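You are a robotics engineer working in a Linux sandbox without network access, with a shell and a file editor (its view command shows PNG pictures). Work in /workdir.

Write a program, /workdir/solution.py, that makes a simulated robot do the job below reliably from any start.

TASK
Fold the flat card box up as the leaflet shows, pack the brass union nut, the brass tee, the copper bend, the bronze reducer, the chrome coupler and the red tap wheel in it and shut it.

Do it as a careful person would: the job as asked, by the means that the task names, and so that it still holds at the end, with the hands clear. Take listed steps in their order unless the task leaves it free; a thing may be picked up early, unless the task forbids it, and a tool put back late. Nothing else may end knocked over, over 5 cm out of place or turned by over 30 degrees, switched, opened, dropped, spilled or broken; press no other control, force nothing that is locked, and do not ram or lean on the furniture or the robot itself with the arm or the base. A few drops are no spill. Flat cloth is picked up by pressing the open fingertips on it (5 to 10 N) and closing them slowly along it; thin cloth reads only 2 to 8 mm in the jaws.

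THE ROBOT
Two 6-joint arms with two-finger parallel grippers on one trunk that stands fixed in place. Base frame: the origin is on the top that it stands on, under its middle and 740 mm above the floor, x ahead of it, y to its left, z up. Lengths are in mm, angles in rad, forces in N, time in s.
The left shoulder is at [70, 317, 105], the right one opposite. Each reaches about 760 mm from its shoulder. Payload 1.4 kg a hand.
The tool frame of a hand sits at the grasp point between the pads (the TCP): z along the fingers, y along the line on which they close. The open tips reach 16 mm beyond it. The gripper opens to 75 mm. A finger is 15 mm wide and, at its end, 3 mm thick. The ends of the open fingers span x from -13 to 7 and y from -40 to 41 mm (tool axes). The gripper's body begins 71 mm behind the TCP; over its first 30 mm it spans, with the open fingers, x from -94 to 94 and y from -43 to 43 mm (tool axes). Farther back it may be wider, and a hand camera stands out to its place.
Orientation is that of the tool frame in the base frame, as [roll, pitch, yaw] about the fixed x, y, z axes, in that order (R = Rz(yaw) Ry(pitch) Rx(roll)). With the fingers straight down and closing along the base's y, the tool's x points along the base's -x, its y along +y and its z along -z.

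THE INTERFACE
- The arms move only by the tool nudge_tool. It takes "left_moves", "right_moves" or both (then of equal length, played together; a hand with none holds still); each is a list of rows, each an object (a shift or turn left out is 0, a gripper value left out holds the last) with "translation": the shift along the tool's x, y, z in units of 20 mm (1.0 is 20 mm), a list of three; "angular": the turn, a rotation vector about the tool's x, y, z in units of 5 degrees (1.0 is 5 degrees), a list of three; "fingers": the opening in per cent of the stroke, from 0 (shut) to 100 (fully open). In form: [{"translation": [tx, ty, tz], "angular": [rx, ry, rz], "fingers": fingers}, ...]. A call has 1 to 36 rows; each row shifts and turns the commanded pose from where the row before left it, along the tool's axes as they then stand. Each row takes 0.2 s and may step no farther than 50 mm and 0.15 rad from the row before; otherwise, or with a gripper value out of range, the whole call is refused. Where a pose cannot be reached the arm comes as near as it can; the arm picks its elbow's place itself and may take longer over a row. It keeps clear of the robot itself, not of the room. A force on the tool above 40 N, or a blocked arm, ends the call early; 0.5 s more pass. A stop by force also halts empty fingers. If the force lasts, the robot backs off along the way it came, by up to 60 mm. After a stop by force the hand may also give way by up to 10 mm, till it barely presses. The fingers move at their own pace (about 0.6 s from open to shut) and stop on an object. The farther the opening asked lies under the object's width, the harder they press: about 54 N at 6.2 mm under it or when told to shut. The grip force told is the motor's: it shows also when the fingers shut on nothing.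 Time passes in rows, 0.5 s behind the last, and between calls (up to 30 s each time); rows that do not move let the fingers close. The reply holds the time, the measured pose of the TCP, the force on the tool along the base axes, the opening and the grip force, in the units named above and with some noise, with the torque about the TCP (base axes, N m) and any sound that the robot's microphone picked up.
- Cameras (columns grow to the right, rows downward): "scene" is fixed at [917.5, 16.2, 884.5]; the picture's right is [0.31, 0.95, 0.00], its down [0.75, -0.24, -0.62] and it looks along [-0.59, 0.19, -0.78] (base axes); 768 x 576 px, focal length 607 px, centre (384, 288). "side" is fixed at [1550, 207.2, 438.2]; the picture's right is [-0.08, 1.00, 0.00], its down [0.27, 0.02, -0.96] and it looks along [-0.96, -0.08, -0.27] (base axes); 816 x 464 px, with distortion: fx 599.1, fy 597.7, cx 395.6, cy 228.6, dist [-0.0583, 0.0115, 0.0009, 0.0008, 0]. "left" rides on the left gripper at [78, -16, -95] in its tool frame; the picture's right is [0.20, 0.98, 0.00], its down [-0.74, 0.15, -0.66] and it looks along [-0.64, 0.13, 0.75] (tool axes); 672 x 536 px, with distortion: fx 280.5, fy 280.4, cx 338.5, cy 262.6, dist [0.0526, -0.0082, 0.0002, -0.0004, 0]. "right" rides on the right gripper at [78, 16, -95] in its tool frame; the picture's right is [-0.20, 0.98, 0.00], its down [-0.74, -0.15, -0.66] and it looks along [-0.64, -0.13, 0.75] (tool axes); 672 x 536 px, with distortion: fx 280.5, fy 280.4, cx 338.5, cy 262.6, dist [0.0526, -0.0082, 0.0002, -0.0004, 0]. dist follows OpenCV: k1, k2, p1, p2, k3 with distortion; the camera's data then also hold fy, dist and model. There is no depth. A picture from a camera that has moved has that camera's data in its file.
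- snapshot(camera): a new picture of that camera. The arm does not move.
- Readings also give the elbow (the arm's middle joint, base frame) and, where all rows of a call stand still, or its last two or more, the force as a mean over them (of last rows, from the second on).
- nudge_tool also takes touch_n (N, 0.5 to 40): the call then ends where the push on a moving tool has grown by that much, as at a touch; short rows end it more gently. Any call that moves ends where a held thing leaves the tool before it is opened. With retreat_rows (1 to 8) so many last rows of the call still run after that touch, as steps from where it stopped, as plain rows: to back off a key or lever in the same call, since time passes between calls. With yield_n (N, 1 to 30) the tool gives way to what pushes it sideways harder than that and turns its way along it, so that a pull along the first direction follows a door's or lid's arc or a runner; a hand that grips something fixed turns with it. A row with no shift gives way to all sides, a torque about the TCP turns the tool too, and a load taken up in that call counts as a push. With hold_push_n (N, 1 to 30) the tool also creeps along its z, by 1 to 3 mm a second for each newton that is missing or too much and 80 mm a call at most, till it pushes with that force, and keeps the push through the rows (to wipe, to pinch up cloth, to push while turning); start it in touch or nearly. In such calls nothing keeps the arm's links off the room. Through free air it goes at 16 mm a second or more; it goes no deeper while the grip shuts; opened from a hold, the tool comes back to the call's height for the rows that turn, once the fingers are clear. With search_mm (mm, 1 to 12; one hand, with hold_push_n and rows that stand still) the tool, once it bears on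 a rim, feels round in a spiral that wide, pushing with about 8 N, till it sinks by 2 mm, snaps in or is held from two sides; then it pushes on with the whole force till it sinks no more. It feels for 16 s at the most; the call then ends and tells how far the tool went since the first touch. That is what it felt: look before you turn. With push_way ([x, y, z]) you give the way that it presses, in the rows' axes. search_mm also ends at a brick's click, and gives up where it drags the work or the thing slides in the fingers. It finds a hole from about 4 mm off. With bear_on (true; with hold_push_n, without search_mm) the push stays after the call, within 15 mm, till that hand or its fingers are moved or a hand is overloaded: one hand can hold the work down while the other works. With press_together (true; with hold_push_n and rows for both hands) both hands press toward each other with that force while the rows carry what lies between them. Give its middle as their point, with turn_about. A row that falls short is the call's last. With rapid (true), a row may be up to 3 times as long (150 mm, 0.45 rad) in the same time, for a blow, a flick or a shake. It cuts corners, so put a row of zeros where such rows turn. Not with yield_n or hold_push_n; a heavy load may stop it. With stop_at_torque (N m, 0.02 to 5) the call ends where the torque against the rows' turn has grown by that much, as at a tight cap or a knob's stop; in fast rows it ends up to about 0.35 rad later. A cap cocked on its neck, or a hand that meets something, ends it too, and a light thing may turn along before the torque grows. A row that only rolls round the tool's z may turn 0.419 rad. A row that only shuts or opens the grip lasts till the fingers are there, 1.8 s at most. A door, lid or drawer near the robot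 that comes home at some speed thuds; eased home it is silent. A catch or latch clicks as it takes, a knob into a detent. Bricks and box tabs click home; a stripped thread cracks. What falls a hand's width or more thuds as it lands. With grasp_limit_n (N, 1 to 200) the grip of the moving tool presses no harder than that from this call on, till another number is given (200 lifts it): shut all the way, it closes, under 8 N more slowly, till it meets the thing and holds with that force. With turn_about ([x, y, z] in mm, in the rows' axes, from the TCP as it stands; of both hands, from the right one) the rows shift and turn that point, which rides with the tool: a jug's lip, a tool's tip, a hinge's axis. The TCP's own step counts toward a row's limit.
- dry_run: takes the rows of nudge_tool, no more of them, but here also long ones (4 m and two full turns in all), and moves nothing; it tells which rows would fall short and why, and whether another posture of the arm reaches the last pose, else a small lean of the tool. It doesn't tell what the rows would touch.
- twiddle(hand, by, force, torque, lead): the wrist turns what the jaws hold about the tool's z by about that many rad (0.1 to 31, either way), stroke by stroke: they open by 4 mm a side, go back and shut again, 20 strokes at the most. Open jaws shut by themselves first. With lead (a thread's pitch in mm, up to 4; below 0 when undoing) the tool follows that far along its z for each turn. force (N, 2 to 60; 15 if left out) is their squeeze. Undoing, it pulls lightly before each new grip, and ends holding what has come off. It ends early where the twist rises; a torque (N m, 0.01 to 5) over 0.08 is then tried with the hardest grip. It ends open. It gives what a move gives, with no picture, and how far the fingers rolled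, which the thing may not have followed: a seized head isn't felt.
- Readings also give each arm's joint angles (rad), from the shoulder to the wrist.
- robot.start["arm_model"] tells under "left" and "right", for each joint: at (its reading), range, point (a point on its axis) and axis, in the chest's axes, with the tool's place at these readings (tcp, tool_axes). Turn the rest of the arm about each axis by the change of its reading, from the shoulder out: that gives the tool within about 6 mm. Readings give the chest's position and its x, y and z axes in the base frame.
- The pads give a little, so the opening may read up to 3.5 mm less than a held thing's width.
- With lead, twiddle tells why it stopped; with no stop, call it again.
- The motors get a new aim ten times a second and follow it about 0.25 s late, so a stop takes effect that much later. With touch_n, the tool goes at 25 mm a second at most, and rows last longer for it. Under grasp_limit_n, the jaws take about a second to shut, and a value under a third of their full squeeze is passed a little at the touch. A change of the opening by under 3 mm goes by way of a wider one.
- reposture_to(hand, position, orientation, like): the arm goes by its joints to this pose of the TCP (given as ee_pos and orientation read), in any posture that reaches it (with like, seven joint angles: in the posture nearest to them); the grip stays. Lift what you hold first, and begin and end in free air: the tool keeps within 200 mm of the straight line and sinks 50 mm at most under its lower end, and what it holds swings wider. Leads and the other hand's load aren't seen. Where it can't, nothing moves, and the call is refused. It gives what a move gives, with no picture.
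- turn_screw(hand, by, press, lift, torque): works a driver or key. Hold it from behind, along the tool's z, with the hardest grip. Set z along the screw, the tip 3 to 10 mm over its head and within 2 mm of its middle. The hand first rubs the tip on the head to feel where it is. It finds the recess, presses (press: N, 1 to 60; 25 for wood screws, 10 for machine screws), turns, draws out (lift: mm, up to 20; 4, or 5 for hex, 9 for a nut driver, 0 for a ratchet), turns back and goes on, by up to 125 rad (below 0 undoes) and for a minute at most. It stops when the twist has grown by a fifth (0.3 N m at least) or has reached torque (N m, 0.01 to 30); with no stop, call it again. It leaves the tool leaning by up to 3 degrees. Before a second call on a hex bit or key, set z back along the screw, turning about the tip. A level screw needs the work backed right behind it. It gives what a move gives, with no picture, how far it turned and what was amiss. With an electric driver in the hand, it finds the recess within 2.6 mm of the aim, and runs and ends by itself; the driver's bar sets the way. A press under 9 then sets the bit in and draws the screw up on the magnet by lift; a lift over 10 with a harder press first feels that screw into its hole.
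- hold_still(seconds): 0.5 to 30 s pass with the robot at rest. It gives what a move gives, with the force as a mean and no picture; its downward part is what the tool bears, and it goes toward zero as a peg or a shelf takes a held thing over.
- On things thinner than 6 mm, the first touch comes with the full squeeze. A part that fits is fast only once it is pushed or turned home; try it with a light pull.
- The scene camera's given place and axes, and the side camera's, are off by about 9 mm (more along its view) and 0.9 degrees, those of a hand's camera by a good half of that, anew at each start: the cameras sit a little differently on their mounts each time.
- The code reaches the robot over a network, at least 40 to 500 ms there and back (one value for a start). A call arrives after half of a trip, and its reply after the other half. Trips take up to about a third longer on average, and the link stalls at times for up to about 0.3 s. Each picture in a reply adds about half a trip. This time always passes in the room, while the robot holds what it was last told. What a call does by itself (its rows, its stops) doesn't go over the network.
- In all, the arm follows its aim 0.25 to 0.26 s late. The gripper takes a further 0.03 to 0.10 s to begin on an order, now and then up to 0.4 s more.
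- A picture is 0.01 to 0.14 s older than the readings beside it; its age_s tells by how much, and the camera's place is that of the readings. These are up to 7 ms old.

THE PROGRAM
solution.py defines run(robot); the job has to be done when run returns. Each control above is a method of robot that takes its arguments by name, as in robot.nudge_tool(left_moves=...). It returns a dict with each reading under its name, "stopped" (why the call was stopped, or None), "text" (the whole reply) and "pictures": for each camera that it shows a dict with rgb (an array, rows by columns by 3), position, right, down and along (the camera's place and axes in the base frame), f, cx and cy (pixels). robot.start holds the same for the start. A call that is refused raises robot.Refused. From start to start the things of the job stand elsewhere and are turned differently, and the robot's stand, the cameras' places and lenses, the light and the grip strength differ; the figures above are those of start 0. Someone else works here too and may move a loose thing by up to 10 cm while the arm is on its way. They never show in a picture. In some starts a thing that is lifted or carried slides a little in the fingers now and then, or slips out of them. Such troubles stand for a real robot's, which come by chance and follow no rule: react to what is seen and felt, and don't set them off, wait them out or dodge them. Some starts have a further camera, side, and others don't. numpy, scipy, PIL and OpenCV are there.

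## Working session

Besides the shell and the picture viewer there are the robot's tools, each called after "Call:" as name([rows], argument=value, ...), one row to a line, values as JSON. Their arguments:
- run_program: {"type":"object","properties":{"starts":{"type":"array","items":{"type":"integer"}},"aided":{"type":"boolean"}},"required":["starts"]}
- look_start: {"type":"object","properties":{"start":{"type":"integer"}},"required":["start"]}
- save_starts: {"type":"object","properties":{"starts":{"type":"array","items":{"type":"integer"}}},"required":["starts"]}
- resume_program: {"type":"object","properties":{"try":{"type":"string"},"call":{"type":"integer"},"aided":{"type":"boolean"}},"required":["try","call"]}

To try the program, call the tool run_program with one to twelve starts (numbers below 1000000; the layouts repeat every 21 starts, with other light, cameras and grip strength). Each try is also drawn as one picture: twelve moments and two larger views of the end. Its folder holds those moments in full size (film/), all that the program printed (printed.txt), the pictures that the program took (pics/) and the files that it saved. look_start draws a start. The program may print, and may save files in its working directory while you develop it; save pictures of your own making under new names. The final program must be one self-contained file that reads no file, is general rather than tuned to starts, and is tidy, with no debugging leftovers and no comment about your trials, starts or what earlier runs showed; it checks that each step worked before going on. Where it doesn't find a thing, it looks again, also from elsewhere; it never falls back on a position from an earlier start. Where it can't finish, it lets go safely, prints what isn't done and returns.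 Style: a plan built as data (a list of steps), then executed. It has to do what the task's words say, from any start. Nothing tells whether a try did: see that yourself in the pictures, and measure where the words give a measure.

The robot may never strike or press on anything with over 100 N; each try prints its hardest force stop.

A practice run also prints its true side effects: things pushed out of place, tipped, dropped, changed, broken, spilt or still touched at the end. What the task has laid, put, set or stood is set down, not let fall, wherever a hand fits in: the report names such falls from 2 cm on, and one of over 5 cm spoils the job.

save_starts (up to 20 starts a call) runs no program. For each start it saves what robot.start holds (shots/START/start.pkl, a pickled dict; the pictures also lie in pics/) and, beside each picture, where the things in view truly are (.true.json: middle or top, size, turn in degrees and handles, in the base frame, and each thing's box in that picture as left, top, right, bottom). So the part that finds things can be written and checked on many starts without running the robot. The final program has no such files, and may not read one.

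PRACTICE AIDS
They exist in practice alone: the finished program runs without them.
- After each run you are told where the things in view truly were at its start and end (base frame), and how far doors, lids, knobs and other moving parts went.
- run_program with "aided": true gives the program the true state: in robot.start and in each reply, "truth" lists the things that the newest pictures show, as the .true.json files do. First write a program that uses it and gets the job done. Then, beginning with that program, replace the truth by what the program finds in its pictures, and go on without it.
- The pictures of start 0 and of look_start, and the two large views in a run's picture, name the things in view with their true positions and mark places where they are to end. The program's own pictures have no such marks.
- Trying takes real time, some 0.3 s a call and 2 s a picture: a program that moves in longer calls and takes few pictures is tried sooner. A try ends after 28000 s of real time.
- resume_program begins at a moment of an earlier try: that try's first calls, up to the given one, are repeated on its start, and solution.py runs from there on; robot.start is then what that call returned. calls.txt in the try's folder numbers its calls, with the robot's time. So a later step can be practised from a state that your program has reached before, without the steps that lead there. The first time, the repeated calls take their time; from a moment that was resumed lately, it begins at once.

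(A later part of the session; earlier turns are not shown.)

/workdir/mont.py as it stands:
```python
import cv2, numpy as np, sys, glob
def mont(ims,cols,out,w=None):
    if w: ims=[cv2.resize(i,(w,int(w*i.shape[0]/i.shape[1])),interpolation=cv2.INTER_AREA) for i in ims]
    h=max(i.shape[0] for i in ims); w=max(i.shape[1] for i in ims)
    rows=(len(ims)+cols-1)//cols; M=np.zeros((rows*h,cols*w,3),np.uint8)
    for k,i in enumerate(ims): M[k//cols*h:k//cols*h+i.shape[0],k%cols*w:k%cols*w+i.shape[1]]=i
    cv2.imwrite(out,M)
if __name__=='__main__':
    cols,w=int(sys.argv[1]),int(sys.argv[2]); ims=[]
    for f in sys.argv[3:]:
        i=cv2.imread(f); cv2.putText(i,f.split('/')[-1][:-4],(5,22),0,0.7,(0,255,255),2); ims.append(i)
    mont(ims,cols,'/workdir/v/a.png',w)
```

Call:
run_program(starts=[5035,5036,5037,5038,5039,5040,5041,5042,5050])

```text
start 5035: the program ran to its end; ended at 1004 s after 535 calls; force stops 0; side effects: none; picture: runs/100_start5035/film.png
truly, at the start (base frame, mm): flat card box middle [208.0, 77.0, 2.0], turned 23.0 degrees; brass union nut middle [444.0, 263.0, 12.0], turned 3.0 degrees; flat card box inside top [207.0, 78.0, 3.0], turned 23.0 degrees; brass tee middle [506.0, 265.0, 14.0], turned 3.0 degrees; copper bend middle [576.0, 271.0, 13.0], turned 3.0 degrees; bronze reducer middle [440.0, 333.0, 14.0], turned 3.0 degrees; chrome coupler middle [502.0, 337.0, 14.0], turned 3.0 degrees; red tap wheel middle [564.0, 340.0, 13.0], turned 3.0 degrees; fittings tray middle [504.0, 305.0, 6.0], turned 3.0 degrees; flat card box right back ear middle [283.0, 207.0, 2.0], turned to 0.0 degrees (shut 90.0, open 0.0); flat card box right lid wing middle [239.0, 286.0, 2.0], turned to 0.0 degrees (shut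 90.0, open 0.0); pink t-shirt middle [326.0, 487.0, 35.0], its own corners (two of the hem, then the upper outer ends) [[380.0, 427.0, 2.0], [313.0, 468.0, 1.0], [384.0, 568.0, 1.0], [317.0, 393.0, 3.0]], the middle of its top edge [298.0, 589.0, 2.0], 17% lying open; flat card box right side middle [318.0, 122.0, 2.0], turned to 0.0 degrees (shut 90.0, open 0.0); flat card box back wall middle [172.0, 162.0, 2.0], turned to -0.0 degrees (shut 90.0, open 0.0); flat card box lid middle [139.0, 241.0, 2.0], turned to -0.0 degrees (shut 90.0, open 0.0); flat card box right front ear middle [354.0, 35.0, 2.0], turned to -0.0 degrees (shut 90.0, open 0.0)
truly, at the end (base frame, mm): flat card box middle [263.0, -5.0, 2.0], turned 1.0 degrees; brass union nut middle [209.0, 11.0, 11.0], turned -90.0 degrees; flat card box inside top [263.0, -4.0, 3.0], turned 1.0 degrees; brass tee middle [258.0, 22.0, 13.0], turned -91.0 degrees; copper bend middle [311.0, 16.0, 12.0], turned -90.0 degrees; bronze reducer middle [208.0, -29.0, 13.0], turned -91.0 degrees; chrome coupler middle [262.0, -34.0, 13.0], turned -90.0 degrees; red tap wheel middle [312.0, -21.0, 12.0], turned -89.0 degrees; pink t-shirt middle [326.0, 487.0, 35.0], its own corners (two of the hem, then the upper outer ends) [[380.0, 427.0, 2.0], [313.0, 468.0, 1.0], [384.0, 568.0, 1.0], [317.0, 393.0, 3.0]], the middle of its top edge [298.0, 589.0, 2.0], 17% lying open; fittings tray middle [506.0, 303.0, 6.0], turned 4.0 degrees; flat card box right back ear middle [333.0, 60.0, 24.0], turned to 94.8 degrees (shut 90.0, open 0.0); flat card box back wall middle [261.0, 65.0, 24.0], turned to 88.1 degrees (shut 90.0, open 0.0); flat card box wall top middle [264.0, -71.0, 47.0], turned to 87.0 degrees (shut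 90.0, open 0.0); flat card box right front ear middle [332.0, -70.0, 24.0], turned to 89.6 degrees (shut 90.0, open 0.0); flat card box front wall middle [264.0, -75.0, 24.0], turned to 89.4 degrees (shut 90.0, open 0.0); flat card box inner wall middle [264.0, -67.0, 25.0], turned to 92.1 degrees (shut 90.0, open 0.0)
truly, parts that move: flat card box right back ear turns from 90 (shut) to 0 (open) degrees: 0 at the start, -1.1 to 172 on the way, 94.8 at the end; flat card box right lid wing turns from 90 (shut) to 0 (open) degrees: 0 at the start, 0 to 169.1 on the way, 95.5 at the end; flat card box right side turns from 90 (shut) to 0 (open) degrees: 0 at the start, 0 to 135.9 on the way, 89.2 at the end; flat card box back wall turns from 90 (shut) to 0 (open) degrees: -0 at the start, -3.7 to 90.9 on the way, 88.1 at the end; flat card box lid turns from 90 (shut) to 0 (open) degrees: -0 at the start, -1.6 to 94.8 on the way, 94.8 at the end; flat card box right front ear turns from 90 (shut) to 0 (open) degrees: -0 at the start, -2.9 to 150.3 on the way, 89.6 at the end; flat card box inner wall turns from 90 (shut) to 0 (open) degrees: 0 at the start, 0 to 109.9 on the way, 92.1 at the end; flat card box wall top turns from 90 (shut) to 0 (open) degrees: -0 at the start, -0 to 97.2 on the way, 87 at the end
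Trouble in the step 'raise the left side': the right hand is stuck.
The box is folded, packed and shut.

start 5036: the program ran to its end; ended at 790 s after 485 calls; force stops 0; side effects: none; picture: runs/100_start5036/film.png
truly, at the start (base frame, mm): flat card box middle [188.0, 17.0, 2.0], turned 52.0 degrees; brass union nut middle [513.0, 264.0, 12.0], turned 176.0 degrees; flat card box inside top [187.0, 18.0, 3.0], turned 52.0 degrees; brass tee middle [451.0, 270.0, 14.0], turned 176.0 degrees; copper bend middle [381.0, 274.0, 13.0], turned 176.0 degrees; bronze reducer middle [507.0, 194.0, 14.0], turned 176.0 degrees; chrome coupler middle [445.0, 199.0, 14.0], turned 176.0 degrees; red tap wheel middle [384.0, 204.0, 13.0], turned 176.0 degrees; fittings tray middle [448.0, 231.0, 6.0], turned 176.0 degrees; pink t-shirt middle [255.0, 416.0, 35.0], its own corners (two of the hem, then the upper outer ends) [[309.0, 356.0, 2.0], [243.0, 397.0, 1.0], [313.0, 498.0, 1.0], [247.0, 322.0, 3.0]], the middle of its top edge [228.0, 519.0, 2.0], 17% lying open; flat card box right side middle [262.0, 110.0, 2.0], turned to 0.0 degrees (shut 90.0, open 0.0); flat card box inner wall middle [300.0, -72.0, 2.0], turned to 0.0 degrees (shut 90.0, open 0.0); flat card box right back ear middle [191.0, 167.0, 2.0], turned to 0.0 degrees (shut 90.0, open 0.0); flat card box right front ear middle [336.0, 52.0, 2.0], turned to -0.0 degrees (shut 90.0, open 0.0); flat card box left front ear middle [188.0, -135.0, 2.0], turned to -0.0 degrees (shut 90.0, open 0.0); flat card box wall top middle [280.0, -56.0, 2.0], turned to -0.0 degrees (shut 90.0, open 0.0)
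truly, at the end (base frame, mm): flat card box middle [264.0, 1.0, 2.0], turned 0.0 degrees; brass union nut middle [212.0, 24.0, 11.0], turned 70.0 degrees; flat card box inside top [264.0, 3.0, 3.0], turned 0.0 degrees; brass tee middle [263.0, 27.0, 13.0], turned 90.0 degrees; copper bend middle [314.0, 29.0, 12.0], turned 96.0 degrees; bronze reducer middle [212.0, -22.0, 13.0], turned 90.0 degrees; chrome coupler middle [264.0, -16.0, 13.0], turned 89.0 degrees; red tap wheel middle [315.0, -23.0, 12.0], turned 96.0 degrees; pink t-shirt middle [255.0, 416.0, 35.0], its own corners (two of the hem, then the upper outer ends) [[309.0, 356.0, 2.0], [243.0, 397.0, 1.0], [313.0, 498.0, 1.0], [247.0, 322.0, 3.0]], the middle of its top edge [228.0, 519.0, 2.0], 17% lying open; fittings tray middle [448.0, 225.0, 6.0], turned 177.0 degrees; flat card box right back ear middle [334.0, 66.0, 24.0], turned to 94.2 degrees (shut 90.0, open 0.0); flat card box back wall middle [263.0, 71.0, 24.0], turned to 88.0 degrees (shut 90.0, open 0.0); flat card box wall top middle [264.0, -65.0, 47.0], turned to 87.3 degrees (shut 90.0, open 0.0); flat card box right front ear middle [332.0, -64.0, 24.0], turned to 89.6 degrees (shut 90.0, open 0.0); flat card box left back ear middle [192.0, 65.0, 24.0], turned to 94.1 degrees (shut 90.0, open 0.0); flat card box front wall middle [264.0, -68.0, 24.0], turned to 89.3 degrees (shut 90.0, open 0.0)
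truly, parts that move: flat card box right side turns from 90 (shut) to 0 (open) degrees: 0 at the start, 0 to 134.7 on the way, 89.2 at the end; flat card box inner wall turns from 90 (shut) to 0 (open) degrees: 0 at the start, 0 to 109.8 on the way, 91.7 at the end; flat card box right back ear turns from 90 (shut) to 0 (open) degrees: 0 at the start, -0.9 to 172 on the way, 94.2 at the end; flat card box right front ear turns from 90 (shut) to 0 (open) degrees: -0 at the start, -0.9 to 149 on the way, 89.6 at the end; flat card box left front ear turns from 90 (shut) to 0 (open) degrees: -0 at the start, -8.1 to 147.8 on the way, 89.6 at the end; flat card box wall top turns from 90 (shut) to 0 (open) degrees: -0 at the start, -0 to 99 on the way, 87.3 at the end; flat card box front wall turns from 90 (shut) to 0 (open) degrees: -0 at the start, -0.2 to 91.6 on the way, 89.3 at the end; flat card box right lid wing turns from 90 (shut) to 0 (open) degrees: 0 at the start, 0 to 168.5 on the way, 94.1 at the end
The box is folded, packed and shut.

start 5037: the program ran to its end; ended at 870 s after 506 calls; force stops 0; side effects: none; picture: runs/100_start5037/film.png
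truly, at the start (base frame, mm): flat card box middle [220.0, 119.0, 2.0], turned 37.0 degrees; brass union nut middle [555.0, 228.0, 12.0], turned 120.0 degrees; flat card box inside top [219.0, 120.0, 3.0], turned 37.0 degrees; brass tee middle [525.0, 283.0, 14.0], turned 120.0 degrees; copper bend middle [489.0, 343.0, 13.0], turned 120.0 degrees; bronze reducer middle [494.0, 193.0, 14.0], turned 120.0 degrees; chrome coupler middle [463.0, 247.0, 14.0], turned 120.0 degrees; red tap wheel middle [432.0, 301.0, 13.0], turned 120.0 degrees; fittings tray middle [491.0, 263.0, 6.0], turned 120.0 degrees; flat card box right side middle [316.0, 190.0, 2.0], turned to 0.0 degrees (shut 90.0, open 0.0); flat card box right back ear middle [261.0, 263.0, 2.0], turned to 0.0 degrees (shut 90.0, open 0.0); flat card box right front ear middle [372.0, 114.0, 2.0], turned to -0.0 degrees (shut 90.0, open 0.0); flat card box right lid wing middle [199.0, 329.0, 2.0], turned to 0.0 degrees (shut 90.0, open 0.0); pink t-shirt middle [361.0, 522.0, 35.0], its own corners (two of the hem, then the upper outer ends) [[415.0, 462.0, 2.0], [349.0, 503.0, 1.0], [419.0, 604.0, 1.0], [353.0, 428.0, 3.0]], the middle of its top edge [334.0, 625.0, 2.0], 17% lying open; flat card box back wall middle [165.0, 193.0, 2.0], turned to -0.0 degrees (shut 90.0, open 0.0); flat card box front wall middle [275.0, 45.0, 2.0], turned to -0.0 degrees (shut 90.0, open 0.0)
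truly, at the end (base frame, mm): flat card box middle [262.0, -8.0, 2.0], turned 1.0 degrees; brass union nut middle [208.0, 11.0, 11.0], turned 31.0 degrees; flat card box inside top [262.0, -7.0, 3.0], turned 1.0 degrees; brass tee middle [258.0, 26.0, 13.0], turned 1.0 degrees; copper bend middle [309.0, 23.0, 12.0], turned -4.0 degrees; bronze reducer middle [211.0, -26.0, 13.0], turned 31.0 degrees; chrome coupler middle [261.0, -29.0, 13.0], turned 91.0 degrees; red tap wheel middle [310.0, -30.0, 12.0], turned 14.0 degrees; pink t-shirt middle [361.0, 522.0, 35.0], its own corners (two of the hem, then the upper outer ends) [[415.0, 462.0, 2.0], [349.0, 503.0, 1.0], [419.0, 604.0, 1.0], [353.0, 428.0, 3.0]], the middle of its top edge [334.0, 625.0, 2.0], 17% lying open; fittings tray middle [490.0, 262.0, 6.0], turned 120.0 degrees; flat card box right front ear middle [331.0, -73.0, 24.0], turned to 89.6 degrees (shut 90.0, open 0.0); flat card box wall top middle [263.0, -74.0, 47.0], turned to 87.1 degrees (shut 90.0, open 0.0); flat card box right back ear middle [332.0, 57.0, 24.0], turned to 92.6 degrees (shut 90.0, open 0.0); flat card box front wall middle [263.0, -78.0, 24.0], turned to 89.3 degrees (shut 90.0, open 0.0); flat card box back wall middle [260.0, 62.0, 24.0], turned to 87.8 degrees (shut 90.0, open 0.0); flat card box inner wall middle [263.0, -70.0, 25.0], turned to 92.0 degrees (shut 90.0, open 0.0)
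truly, parts that move: flat card box right side turns from 90 (shut) to 0 (open) degrees: 0 at the start, 0 to 135.5 on the way, 89.1 at the end; flat card box right back ear turns from 90 (shut) to 0 (open) degrees: 0 at the start, -1.2 to 172 on the way, 92.6 at the end; flat card box right front ear turns from 90 (shut) to 0 (open) degrees: -0 at the start, -2.3 to 150.5 on the way, 89.6 at the end; flat card box right lid wing turns from 90 (shut) to 0 (open) degrees: 0 at the start, 0 to 168.2 on the way, 94.4 at the end; flat card box back wall turns from 90 (shut) to 0 (open) degrees: -0 at the start, -2 to 90.9 on the way, 87.8 at the end; flat card box front wall turns from 90 (shut) to 0 (open) degrees: -0 at the start, -0.8 to 92.5 on the way, 89.3 at the end; flat card box inner wall turns from 90 (shut) to 0 (open) degrees: 0 at the start, 0 to 109.4 on the way, 92 at the end; flat card box lid turns from 90 (shut) to 0 (open) degrees: -0 at the start, -0.7 to 95.2 on the way, 95.2 at the end
The box is folded, packed and shut.

start 5038: the program ran to its end; ended at 840 s after 504 calls; force stops 0; side effects: none; picture: runs/100_start5038/film.png
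truly, at the start (base frame, mm): flat card box middle [216.0, 87.0, 2.0], turned 30.0 degrees; brass union nut middle [535.0, 282.0, 12.0], turned 57.0 degrees; flat card box inside top [215.0, 89.0, 3.0], turned 30.0 degrees; brass tee middle [570.0, 333.0, 14.0], turned 57.0 degrees; copper bend middle [607.0, 393.0, 13.0], turned 57.0 degrees; bronze reducer middle [476.0, 320.0, 14.0], turned 57.0 degrees; chrome coupler middle [510.0, 372.0, 14.0], turned 57.0 degrees; red tap wheel middle [543.0, 424.0, 13.0], turned 57.0 degrees; pink t-shirt middle [326.0, 487.0, 35.0], its own corners (two of the hem, then the upper outer ends) [[380.0, 427.0, 2.0], [313.0, 468.0, 1.0], [384.0, 568.0, 1.0], [317.0, 393.0, 3.0]], the middle of its top edge [298.0, 589.0, 2.0], 17% lying open; flat card box inner wall middle [288.0, -36.0, 2.0], turned to 0.0 degrees (shut 90.0, open 0.0); flat card box wall top middle [276.0, -14.0, 2.0], turned to -0.0 degrees (shut 90.0, open 0.0); flat card box right lid wing middle [218.0, 298.0, 2.0], turned to 0.0 degrees (shut 90.0, open 0.0); flat card box lid flap middle [84.0, 312.0, 2.0], turned to 0.0 degrees (shut 90.0, open 0.0); flat card box front wall middle [262.0, 8.0, 2.0], turned to -0.0 degrees (shut 90.0, open 0.0); flat card box left front ear middle [161.0, -54.0, 2.0], turned to -0.0 degrees (shut 90.0, open 0.0); flat card box right front ear middle [366.0, 66.0, 2.0], turned to -0.0 degrees (shut 90.0, open 0.0)
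truly, at the end (base frame, mm): flat card box middle [268.0, 0.0, 2.0], turned 1.0 degrees; brass union nut middle [217.0, 27.0, 11.0], turned -45.0 degrees; flat card box inside top [268.0, 2.0, 3.0], turned 1.0 degrees; brass tee middle [264.0, 32.0, 13.0], turned 1.0 degrees; copper bend middle [316.0, 39.0, 12.0], turned 1.0 degrees; bronze reducer middle [217.0, -16.0, 13.0], turned -42.0 degrees; chrome coupler middle [267.0, -25.0, 13.0], turned -89.0 degrees; red tap wheel middle [318.0, -19.0, 12.0], turned -59.0 degrees; pink t-shirt middle [326.0, 487.0, 35.0], its own corners (two of the hem, then the upper outer ends) [[380.0, 427.0, 2.0], [313.0, 468.0, 1.0], [384.0, 568.0, 1.0], [317.0, 393.0, 3.0]], the middle of its top edge [298.0, 589.0, 2.0], 17% lying open; fittings tray middle [540.0, 349.0, 6.0], turned 57.0 degrees; flat card box right back ear middle [339.0, 65.0, 24.0], turned to 94.2 degrees (shut 90.0, open 0.0); flat card box back wall middle [267.0, 70.0, 24.0], turned to 88.0 degrees (shut 90.0, open 0.0); flat card box right front ear middle [337.0, -65.0, 24.0], turned to 89.6 degrees (shut 90.0, open 0.0); flat card box wall top middle [269.0, -66.0, 47.0], turned to 87.9 degrees (shut 90.0, open 0.0); flat card box front wall middle [269.0, -69.0, 24.0], turned to 89.3 degrees (shut 90.0, open 0.0); flat card box left back ear middle [196.0, 64.0, 24.0], turned to 94.0 degrees (shut 90.0, open 0.0)
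truly, parts that move: flat card box inner wall turns from 90 (shut) to 0 (open) degrees: 0 at the start, 0 to 108.9 on the way, 91.2 at the end; flat card box wall top turns from 90 (shut) to 0 (open) degrees: -0 at the start, -0 to 98 on the way, 87.9 at the end; flat card box right lid wing turns from 90 (shut) to 0 (open) degrees: 0 at the start, 0 to 169.5 on the way, 94.9 at the end; flat card box lid flap turns from 90 (shut) to 0 (open) degrees: 0 at the start, 0 to 104.6 on the way, 84.7 at the end; flat card box front wall turns from 90 (shut) to 0 (open) degrees: -0 at the start, -1.1 to 92 on the way, 89.3 at the end; flat card box left front ear turns from 90 (shut) to 0 (open) degrees: -0 at the start, -7.1 to 145.8 on the way, 89.6 at the end; flat card box right front ear turns from 90 (shut) to 0 (open) degrees: -0 at the start, -1.2 to 154.6 on the way, 89.6 at the end; flat card box right back ear turns from 90 (shut) to 0 (open) degrees: 0 at the start, -1.1 to 172 on the way, 94.2 at the end
The box is folded, packed and shut.

start 5039: the program ran to its end; ended at 925 s after 494 calls; force stops 0; side effects: none; picture: runs/100_start5039/film.png
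truly, at the start (base frame, mm): flat card box middle [230.0, 86.0, 2.0], turned 68.0 degrees; brass union nut middle [473.0, 368.0, 12.0], turned -78.0 degrees; flat card box inside top [228.0, 87.0, 3.0], turned 68.0 degrees; brass tee middle [484.0, 307.0, 14.0], turned -78.0 degrees; copper bend middle [500.0, 238.0, 13.0], turned -78.0 degrees; bronze reducer middle [541.0, 382.0, 14.0], turned -78.0 degrees; chrome coupler middle [554.0, 321.0, 14.0], turned -78.0 degrees; red tap wheel middle [567.0, 261.0, 13.0], turned -78.0 degrees; pink t-shirt middle [323.0, 491.0, 33.0], its own corners (two of the hem, then the upper outer ends) [[380.0, 426.0, 2.0], [313.0, 468.0, 1.0], [384.0, 568.0, 1.0], [317.0, 393.0, 3.0]], the middle of its top edge [299.0, 590.0, 2.0], 17% lying open; flat card box left front ear middle [272.0, -60.0, 2.0], turned to -0.0 degrees (shut 90.0, open 0.0); flat card box right lid wing middle [104.0, 255.0, 2.0], turned to 0.0 degrees (shut 90.0, open 0.0); flat card box right back ear middle [191.0, 231.0, 2.0], turned to 0.0 degrees (shut 90.0, open 0.0); flat card box inner wall middle [362.0, 32.0, 2.0], turned to 0.0 degrees (shut 90.0, open 0.0); flat card box wall top middle [339.0, 42.0, 2.0], turned to -0.0 degrees (shut 90.0, open 0.0); flat card box left side middle [185.0, -24.0, 2.0], turned to 0.0 degrees (shut 90.0, open 0.0); flat card box right side middle [275.0, 196.0, 2.0], turned to 0.0 degrees (shut 90.0, open 0.0)
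truly, at the end (base frame, mm): flat card box middle [267.0, 3.0, 2.0], turned 1.0 degrees; brass union nut middle [215.0, 23.0, 11.0], turned 151.0 degrees; flat card box inside top [267.0, 4.0, 3.0], turned 1.0 degrees; brass tee middle [265.0, 22.0, 13.0], turned -180.0 degrees; copper bend middle [316.0, 19.0, 12.0], turned 176.0 degrees; bronze reducer middle [214.0, -16.0, 13.0], turned 178.0 degrees; chrome coupler middle [261.0, -17.0, 13.0], turned 180.0 degrees; red tap wheel middle [317.0, -22.0, 12.0], turned -175.0 degrees; pink t-shirt middle [323.0, 491.0, 33.0], its own corners (two of the hem, then the upper outer ends) [[380.0, 426.0, 2.0], [313.0, 468.0, 1.0], [384.0, 568.0, 1.0], [317.0, 393.0, 3.0]], the middle of its top edge [299.0, 590.0, 2.0], 17% lying open; fittings tray middle [523.0, 312.0, 6.0], turned -78.0 degrees; flat card box right back ear middle [337.0, 69.0, 24.0], turned to 92.3 degrees (shut 90.0, open 0.0); flat card box back wall middle [265.0, 73.0, 24.0], turned to 87.7 degrees (shut 90.0, open 0.0); flat card box wall top middle [268.0, -63.0, 47.0], turned to 87.9 degrees (shut 90.0, open 0.0); flat card box right front ear middle [336.0, -62.0, 24.0], turned to 89.6 degrees (shut 90.0, open 0.0); flat card box front wall middle [268.0, -67.0, 24.0], turned to 89.3 degrees (shut 90.0, open 0.0); flat card box left back ear middle [194.0, 66.0, 24.0], turned to 92.2 degrees (shut 90.0, open 0.0)
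truly, parts that move: flat card box left front ear turns from 90 (shut) to 0 (open) degrees: -0 at the start, -7.7 to 151.6 on the way, 89.6 at the end; flat card box right lid wing turns from 90 (shut) to 0 (open) degrees: 0 at the start, 0 to 167.5 on the way, 94.7 at the end; flat card box right back ear turns from 90 (shut) to 0 (open) degrees: 0 at the start, -1.3 to 172 on the way, 92.3 at the end; flat card box inner wall turns from 90 (shut) to 0 (open) degrees: 0 at the start, 0 to 109.3 on the way, 91.2 at the end; flat card box wall top turns from 90 (shut) to 0 (open) degrees: -0 at the start, -0 to 98.4 on the way, 87.9 at the end; flat card box left side turns from 90 (shut) to 0 (open) degrees: 0 at the start, 0 to 138.1 on the way, 89.2 at the end; flat card box right side turns from 90 (shut) to 0 (open) degrees: 0 at the start, 0 to 135.2 on the way, 89.2 at the end; flat card box front wall turns from 90 (shut) to 0 (open) degrees: -0 at the start, -0.8 to 91.4 on the way, 89.3 at the end
The box is folded, packed and shut.

start 5040: the program ran to its end; ended at 853 s after 489 calls; force stops 0; side effects: none; picture: runs/100_start5040/film.png
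truly, at the start (base frame, mm): flat card box middle [255.0, 144.0, 2.0], turned 40.0 degrees; brass union nut middle [527.0, 415.0, 12.0], turned -96.0 degrees; flat card box inside top [254.0, 145.0, 3.0], turned 40.0 degrees; brass tee middle [520.0, 353.0, 14.0], turned -96.0 degrees; copper bend middle [514.0, 283.0, 13.0], turned -96.0 degrees; bronze reducer middle [597.0, 408.0, 14.0], turned -96.0 degrees; chrome coupler middle [591.0, 346.0, 14.0], turned -96.0 degrees; red tap wheel middle [585.0, 284.0, 13.0], turned -96.0 degrees; pink t-shirt middle [361.0, 523.0, 35.0], its own corners (two of the hem, then the upper outer ends) [[415.0, 462.0, 2.0], [349.0, 503.0, 1.0], [419.0, 604.0, 1.0], [353.0, 428.0, 3.0]], the middle of its top edge [334.0, 625.0, 2.0], 17% lying open; flat card box right lid wing middle [223.0, 353.0, 2.0], turned to 0.0 degrees (shut 90.0, open 0.0); flat card box lid flap middle [89.0, 344.0, 2.0], turned to 0.0 degrees (shut 90.0, open 0.0); flat card box lid middle [141.0, 281.0, 2.0], turned to -0.0 degrees (shut 90.0, open 0.0); flat card box right back ear middle [289.0, 290.0, 2.0], turned to 0.0 degrees (shut 90.0, open 0.0); flat card box inner wall middle [346.0, 34.0, 2.0], turned to 0.0 degrees (shut 90.0, open 0.0); flat card box back wall middle [197.0, 214.0, 2.0], turned to -0.0 degrees (shut 90.0, open 0.0); flat card box left front ear middle [224.0, -5.0, 2.0], turned to -0.0 degrees (shut 90.0, open 0.0)
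truly, at the end (base frame, mm): flat card box middle [258.0, -8.0, 2.0], turned 1.0 degrees; brass union nut middle [203.0, 17.0, 11.0], turned 151.0 degrees; flat card box inside top [258.0, -6.0, 3.0], turned 1.0 degrees; brass tee middle [256.0, 16.0, 13.0], turned 179.0 degrees; copper bend middle [308.0, 12.0, 12.0], turned 177.0 degrees; bronze reducer middle [207.0, -26.0, 13.0], turned 151.0 degrees; chrome coupler middle [258.0, -26.0, 13.0], turned 180.0 degrees; red tap wheel middle [307.0, -27.0, 12.0], turned 168.0 degrees; pink t-shirt middle [361.0, 523.0, 35.0], its own corners (two of the hem, then the upper outer ends) [[415.0, 462.0, 2.0], [349.0, 503.0, 1.0], [419.0, 604.0, 1.0], [353.0, 428.0, 3.0]], the middle of its top edge [334.0, 625.0, 2.0], 17% lying open; fittings tray middle [560.0, 349.0, 6.0], turned -96.0 degrees; flat card box right back ear middle [328.0, 58.0, 24.0], turned to 93.0 degrees (shut 90.0, open 0.0); flat card box right front ear middle [327.0, -73.0, 24.0], turned to 89.6 degrees (shut 90.0, open 0.0); flat card box wall top middle [259.0, -74.0, 47.0], turned to 86.8 degrees (shut 90.0, open 0.0); flat card box back wall middle [256.0, 62.0, 24.0], turned to 87.8 degrees (shut 90.0, open 0.0); flat card box front wall middle [259.0, -77.0, 24.0], turned to 89.4 degrees (shut 90.0, open 0.0); flat card box inner wall middle [259.0, -70.0, 25.0], turned to 92.6 degrees (shut 90.0, open 0.0)
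truly, parts that move: flat card box right lid wing turns from 90 (shut) to 0 (open) degrees: 0 at the start, 0 to 169.7 on the way, 95.1 at the end; flat card box lid flap turns from 90 (shut) to 0 (open) degrees: 0 at the start, 0 to 104.4 on the way, 84.1 at the end; flat card box lid turns from 90 (shut) to 0 (open) degrees: -0 at the start, -1.2 to 95.1 on the way, 95.1 at the end; flat card box right back ear turns from 90 (shut) to 0 (open) degrees: 0 at the start, -1.3 to 172 on the way, 93 at the end; flat card box inner wall turns from 90 (shut) to 0 (open) degrees: 0 at the start, 0 to 109.3 on the way, 92.6 at the end; flat card box back wall turns from 90 (shut) to 0 (open) degrees: -0 at the start, -5.4 to 90.8 on the way, 87.8 at the end; flat card box left front ear turns from 90 (shut) to 0 (open) degrees: -0 at the start, -9.5 to 149.1 on the way, 89.6 at the end; flat card box wall top turns from 90 (shut) to 0 (open) degrees: -0 at the start, -0 to 98.3 on the way, 86.8 at the end
The box is folded, packed and shut.

start 5041: the program ran to its end; ended at 979 s after 527 calls; force stops 0; side effects: none; picture: runs/100_start5041/film.png
truly, at the start (base frame, mm): flat card box middle [272.0, 98.0, 2.0], turned 25.0 degrees; brass union nut middle [571.0, 439.0, 12.0], turned -113.0 degrees; flat card box inside top [271.0, 99.0, 3.0], turned 25.0 degrees; brass tee middle [546.0, 382.0, 14.0], turned -113.0 degrees; copper bend middle [520.0, 317.0, 13.0], turned -113.0 degrees; bronze reducer middle [636.0, 412.0, 14.0], turned -113.0 degrees; chrome coupler middle [612.0, 354.0, 14.0], turned -113.0 degrees; red tap wheel middle [588.0, 297.0, 13.0], turned -113.0 degrees; pink t-shirt middle [361.0, 523.0, 35.0], its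 own corners (two of the hem, then the upper outer ends) [[415.0, 462.0, 2.0], [349.0, 503.0, 1.0], [419.0, 604.0, 1.0], [353.0, 428.0, 3.0]], the middle of its top edge [334.0, 625.0, 2.0], 17% lying open; flat card box lid flap middle [161.0, 333.0, 2.0], turned to 0.0 degrees (shut 90.0, open 0.0); flat card box inner wall middle [333.0, -32.0, 2.0], turned to 0.0 degrees (shut 90.0, open 0.0); flat card box wall top middle [322.0, -9.0, 2.0], turned to -0.0 degrees (shut 90.0, open 0.0); flat card box right lid wing middle [293.0, 308.0, 2.0], turned to 0.0 degrees (shut 90.0, open 0.0); flat card box left front ear middle [205.0, -38.0, 2.0], turned to -0.0 degrees (shut 90.0, open 0.0); flat card box front wall middle [311.0, 15.0, 2.0], turned to -0.0 degrees (shut 90.0, open 0.0); flat card box lid middle [196.0, 259.0, 2.0], turned to -0.0 degrees (shut 90.0, open 0.0)
truly, at the end (base frame, mm): flat card box middle [269.0, 7.0, 2.0], turned 1.0 degrees; brass union nut middle [214.0, 31.0, 11.0], turned 130.0 degrees; flat card box inside top [269.0, 9.0, 3.0], turned 1.0 degrees; brass tee middle [267.0, 34.0, 13.0], turned 88.0 degrees; copper bend middle [320.0, 25.0, 12.0], turned -179.0 degrees; bronze reducer middle [215.0, -11.0, 13.0], turned 151.0 degrees; chrome coupler middle [265.0, -9.0, 13.0], turned 179.0 degrees; red tap wheel middle [319.0, -15.0, 12.0], turned 149.0 degrees; pink t-shirt middle [361.0, 523.0, 35.0], its own corners (two of the hem, then the upper outer ends) [[415.0, 462.0, 2.0], [349.0, 503.0, 1.0], [419.0, 604.0, 1.0], [353.0, 428.0, 3.0]], the middle of its top edge [334.0, 625.0, 2.0], 17% lying open; fittings tray middle [582.0, 365.0, 6.0], turned -113.0 degrees; flat card box right back ear middle [339.0, 73.0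, 24.0], turned to 93.7 degrees (shut 90.0, open 0.0); flat card box back wall middle [268.0, 77.0, 24.0], turned to 87.9 degrees (shut 90.0, open 0.0); flat card box left back ear middle [197.0, 70.0, 24.0], turned to 93.6 degrees (shut 90.0, open 0.0); flat card box right front ear middle [338.0, -57.0, 24.0], turned to 89.6 degrees (shut 90.0, open 0.0); flat card box wall top middle [270.0, -59.0, 47.0], turned to 86.3 degrees (shut 90.0, open 0.0); flat card box front wall middle [270.0, -62.0, 24.0], turned to 89.4 degrees (shut 90.0, open 0.0)
truly, parts that move: flat card box lid flap turns from 90 (shut) to 0 (open) degrees: 0 at the start, 0 to 108.3 on the way, 84.8 at the end; flat card box inner wall turns from 90 (shut) to 0 (open) degrees: 0 at the start, 0 to 109.5 on the way, 92.8 at the end; flat card box wall top turns from 90 (shut) to 0 (open) degrees: -0 at the start, -0 to 97.6 on the way, 86.3 at the end; flat card box right lid wing turns from 90 (shut) to 0 (open) degrees: 0 at the start, 0 to 169.2 on the way, 95.5 at the end; flat card box left front ear turns from 90 (shut) to 0 (open) degrees: -0 at the start, -6.4 to 146.4 on the way, 89.6 at the end; flat card box front wall turns from 90 (shut) to 0 (open) degrees: -0 at the start, -0.5 to 91.9 on the way, 89.4 at the end; flat card box lid turns from 90 (shut) to 0 (open) degrees: -0 at the start, -1.5 to 94.9 on the way, 94.9 at the end; flat card box right front ear turns from 90 (shut) to 0 (open) degrees: -0 at the start, -1.3 to 152.2 on the way, 89.6 at the end
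Trouble in the step 'fold the inner wall down': the inner wall is wedged between the jaws.
The box is folded, packed and shut.

start 5042: the program ran to its end; ended at 901 s after 492 calls; force stops 0; side effects: none; picture: runs/100_start5042/film.png
truly, at the start (base frame, mm): flat card box middle [251.0, 76.0, 2.0], turned 38.0 degrees; brass union nut middle [429.0, 251.0, 12.0], turned -39.0 degrees; flat card box inside top [250.0, 77.0, 3.0], turned 38.0 degrees; brass tee middle [476.0, 211.0, 14.0], turned -39.0 degrees; copper bend middle [531.0, 168.0, 13.0], turned -39.0 degrees; bronze reducer middle [473.0, 306.0, 14.0], turned -39.0 degrees; chrome coupler middle [521.0, 267.0, 14.0], turned -39.0 degrees; red tap wheel middle [569.0, 228.0, 13.0], turned -39.0 degrees; fittings tray middle [501.0, 242.0, 6.0], turned -39.0 degrees; flat card box right back ear middle [289.0, 221.0, 2.0], turned to 0.0 degrees (shut 90.0, open 0.0); flat card box right side middle [345.0, 149.0, 2.0], turned to 0.0 degrees (shut 90.0, open 0.0); flat card box right lid wing middle [226.0, 285.0, 2.0], turned to 0.0 degrees (shut 90.0, open 0.0); pink t-shirt middle [326.0, 487.0, 35.0], its own corners (two of the hem, then the upper outer ends) [[380.0, 427.0, 2.0], [313.0, 468.0, 1.0], [384.0, 568.0, 1.0], [317.0, 393.0, 3.0]], the middle of its top edge [298.0, 589.0, 2.0], 17% lying open; flat card box right front ear middle [403.0, 74.0, 2.0], turned to -0.0 degrees (shut 90.0, open 0.0); flat card box back wall middle [195.0, 148.0, 2.0], turned to -0.0 degrees (shut 90.0, open 0.0); flat card box lid middle [142.0, 216.0, 2.0], turned to -0.0 degrees (shut 90.0, open 0.0)
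truly, at the end (base frame, mm): flat card box middle [267.0, 5.0, 2.0], turned 1.0 degrees; brass union nut middle [214.0, 30.0, 11.0], turned -150.0 degrees; flat card box inside top [267.0, 7.0, 3.0], turned 1.0 degrees; brass tee middle [264.0, 31.0, 13.0], turned -90.0 degrees; copper bend middle [316.0, 24.0, 12.0], turned -90.0 degrees; bronze reducer middle [216.0, -23.0, 13.0], turned -146.0 degrees; chrome coupler middle [267.0, -21.0, 13.0], turned -89.0 degrees; red tap wheel middle [317.0, -15.0, 12.0], turned -134.0 degrees; pink t-shirt middle [326.0, 487.0, 35.0], its own corners (two of the hem, then the upper outer ends) [[380.0, 427.0, 2.0], [313.0, 468.0, 1.0], [384.0, 568.0, 1.0], [317.0, 393.0, 3.0]], the middle of its top edge [298.0, 589.0, 2.0], 17% lying open; fittings tray middle [503.0, 232.0, 6.0], turned -38.0 degrees; flat card box right back ear middle [338.0, 69.0, 24.0], turned to 97.5 degrees (shut 90.0, open 0.0); flat card box back wall middle [266.0, 75.0, 24.0], turned to 88.4 degrees (shut 90.0, open 0.0); flat card box right front ear middle [336.0, -59.0, 24.0], turned to 89.6 degrees (shut 90.0, open 0.0); flat card box wall top middle [268.0, -61.0, 47.0], turned to 88.6 degrees (shut 90.0, open 0.0); flat card box front wall middle [268.0, -64.0, 24.0], turned to 89.4 degrees (shut 90.0, open 0.0); flat card box left back ear middle [195.0, 67.0, 24.0], turned to 97.5 degrees (shut 90.0, open 0.0)
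truly, parts that move: flat card box right back ear turns from 90 (shut) to 0 (open) degrees: 0 at the start, -1.3 to 172 on the way, 97.5 at the end; flat card box right side turns from 90 (shut) to 0 (open) degrees: 0 at the start, 0 to 135.6 on the way, 89.1 at the end; flat card box right lid wing turns from 90 (shut) to 0 (open) degrees: 0 at the start, 0 to 168 on the way, 94.9 at the end; flat card box right front ear turns from 90 (shut) to 0 (open) degrees: -0 at the start, -2.4 to 146.6 on the way, 89.6 at the end; flat card box back wall turns from 90 (shut) to 0 (open) degrees: -0 at the start, -3.7 to 90.9 on the way, 88.4 at the end; flat card box lid turns from 90 (shut) to 0 (open) degrees: -0 at the start, -0.7 to 94.1 on the way, 94.1 at the end; flat card box inner wall turns from 90 (shut) to 0 (open) degrees: 0 at the start, 0 to 110 on the way, 91.7 at the end; flat card box wall top turns from 90 (shut) to 0 (open) degrees: -0 at the start, -0 to 98.3 on the way, 88.6 at the end
The box is folded, packed and shut.

start 5050: the program ran to its end; ended at 869 s after 502 calls; force stops 0; side effects: none; picture: runs/100_start5050/film.png
truly, at the start (base frame, mm): flat card box middle [214.0, 62.0, 2.0], turned 64.0 degrees; brass union nut middle [478.0, 380.0, 12.0], turned -125.0 degrees; flat card box inside top [213.0, 63.0, 3.0], turned 64.0 degrees; brass tee middle [442.0, 330.0, 14.0], turned -125.0 degrees; copper bend middle [403.0, 271.0, 13.0], turned -125.0 degrees; bronze reducer middle [536.0, 340.0, 14.0], turned -125.0 degrees; chrome coupler middle [501.0, 289.0, 14.0], turned -125.0 degrees; red tap wheel middle [466.0, 238.0, 13.0], turned -125.0 degrees; fittings tray middle [474.0, 307.0, 6.0],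 turned -125.0 degrees; pink t-shirt middle [291.0, 452.0, 35.0], its own corners (two of the hem, then the upper outer ends) [[344.0, 392.0, 2.0], [278.0, 432.0, 1.0], [349.0, 533.0, 1.0], [282.0, 357.0, 3.0]], the middle of its top edge [263.0, 554.0, 2.0], 17% lying open; flat card box right front ear middle [351.0, 127.0, 2.0], turned to -0.0 degrees (shut 90.0, open 0.0); flat card box right side middle [266.0, 169.0, 2.0], turned to 0.0 degrees (shut 90.0, open 0.0); flat card box right back ear middle [184.0, 209.0, 2.0], turned to 0.0 degrees (shut 90.0, open 0.0); flat card box left front ear middle [247.0, -86.0, 2.0], turned to -0.0 degrees (shut 90.0, open 0.0); flat card box front wall middle [297.0, 22.0, 2.0], turned to -0.0 degrees (shut 90.0, open 0.0); flat card box wall top middle [320.0, 10.0, 2.0], turned to -0.0 degrees (shut 90.0, open 0.0)
truly, at the end (base frame, mm): flat card box middle [257.0, 2.0, 2.0], turned 0.0 degrees; brass union nut middle [203.0, 27.0, 11.0], turned 117.0 degrees; flat card box inside top [257.0, 4.0, 3.0], turned 0.0 degrees; brass tee middle [257.0, 28.0, 13.0], turned 90.0 degrees; copper bend middle [308.0, 21.0, 12.0], turned 179.0 degrees; bronze reducer middle [202.0, -19.0, 13.0], turned 126.0 degrees; chrome coupler middle [256.0, -23.0, 13.0], turned 180.0 degrees; red tap wheel middle [308.0, -18.0, 12.0], turned 139.0 degrees; pink t-shirt middle [291.0, 452.0, 35.0], its own corners (two of the hem, then the upper outer ends) [[344.0, 392.0, 2.0], [278.0, 432.0, 1.0], [349.0, 533.0, 1.0], [282.0, 357.0, 3.0]], the middle of its top edge [263.0, 554.0, 2.0], 17% lying open; fittings tray middle [474.0, 305.0, 6.0], turned -124.0 degrees; flat card box right back ear middle [328.0, 66.0, 24.0], turned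 to 96.0 degrees (shut 90.0, open 0.0); flat card box back wall middle [257.0, 72.0, 24.0], turned to 88.2 degrees (shut 90.0, open 0.0); flat card box right front ear middle [326.0, -63.0, 24.0], turned to 89.6 degrees (shut 90.0, open 0.0); flat card box wall top middle [258.0, -64.0, 47.0], turned to 87.1 degrees (shut 90.0, open 0.0); flat card box front wall middle [258.0, -67.0, 24.0], turned to 89.4 degrees (shut 90.0, open 0.0); flat card box inner wall middle [258.0, -60.0, 25.0], turned to 92.1 degrees (shut 90.0, open 0.0)
truly, parts that move: flat card box right front ear turns from 90 (shut) to 0 (open) degrees: -0 at the start, -1.5 to 152.3 on the way, 89.6 at the end; flat card box right side turns from 90 (shut) to 0 (open) degrees: 0 at the start, 0 to 135 on the way, 89.1 at the end; flat card box right back ear turns from 90 (shut) to 0 (open) degrees: 0 at the start, -1.4 to 172 on the way, 96 at the end; flat card box left front ear turns from 90 (shut) to 0 (open) degrees: -0 at the start, -1.6 to 144.5 on the way, 89.6 at the end; flat card box front wall turns from 90 (shut) to 0 (open) degrees: -0 at the start, -0.4 to 93 on the way, 89.4 at the end; flat card box wall top turns from 90 (shut) to 0 (open) degrees: -0 at the start, -0 to 97.9 on the way, 87.1 at the end; flat card box inner wall turns from 90 (shut) to 0 (open) degrees: 0 at the start, 0 to 109.8 on the way, 92.1 at the end; flat card box right lid wing turns from 90 (shut) to 0 (open) degrees: 0 at the start, 0 to 169 on the way, 94.5 at the end
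The box is folded, packed and shut.
```

```bash
cd /workdir; ls runs/100_start5035/film; python3 - <<'EOF'
import cv2,glob,numpy as np
from mont import mont
ims=[]
for d in sorted(glob.glob('runs/100_*')):
    f=sorted(glob.glob(d+'/film/*'))[-1]; i=cv2.imread(f); cv2.putText(i,d[-4:],(5,30),0,1,(0,255,255),2); ims.append(i)
print(f,i.shape); mont(ims,3,'v/a.png',520)
EOF
grep -h -i "fall\|fell\|drop\|slip" runs/100_*/printed.txt
```

```text
00_0s.png
01_43s.png
02_99s.png
03_155s.png
04_237s.png
05_367s.png
06_564s.png
07_649s.png
08_746s.png
09_809s.png
10_951s.png
11_1004s.png
runs/100_start5050/film/11_869s.png (400, 640, 3)
```

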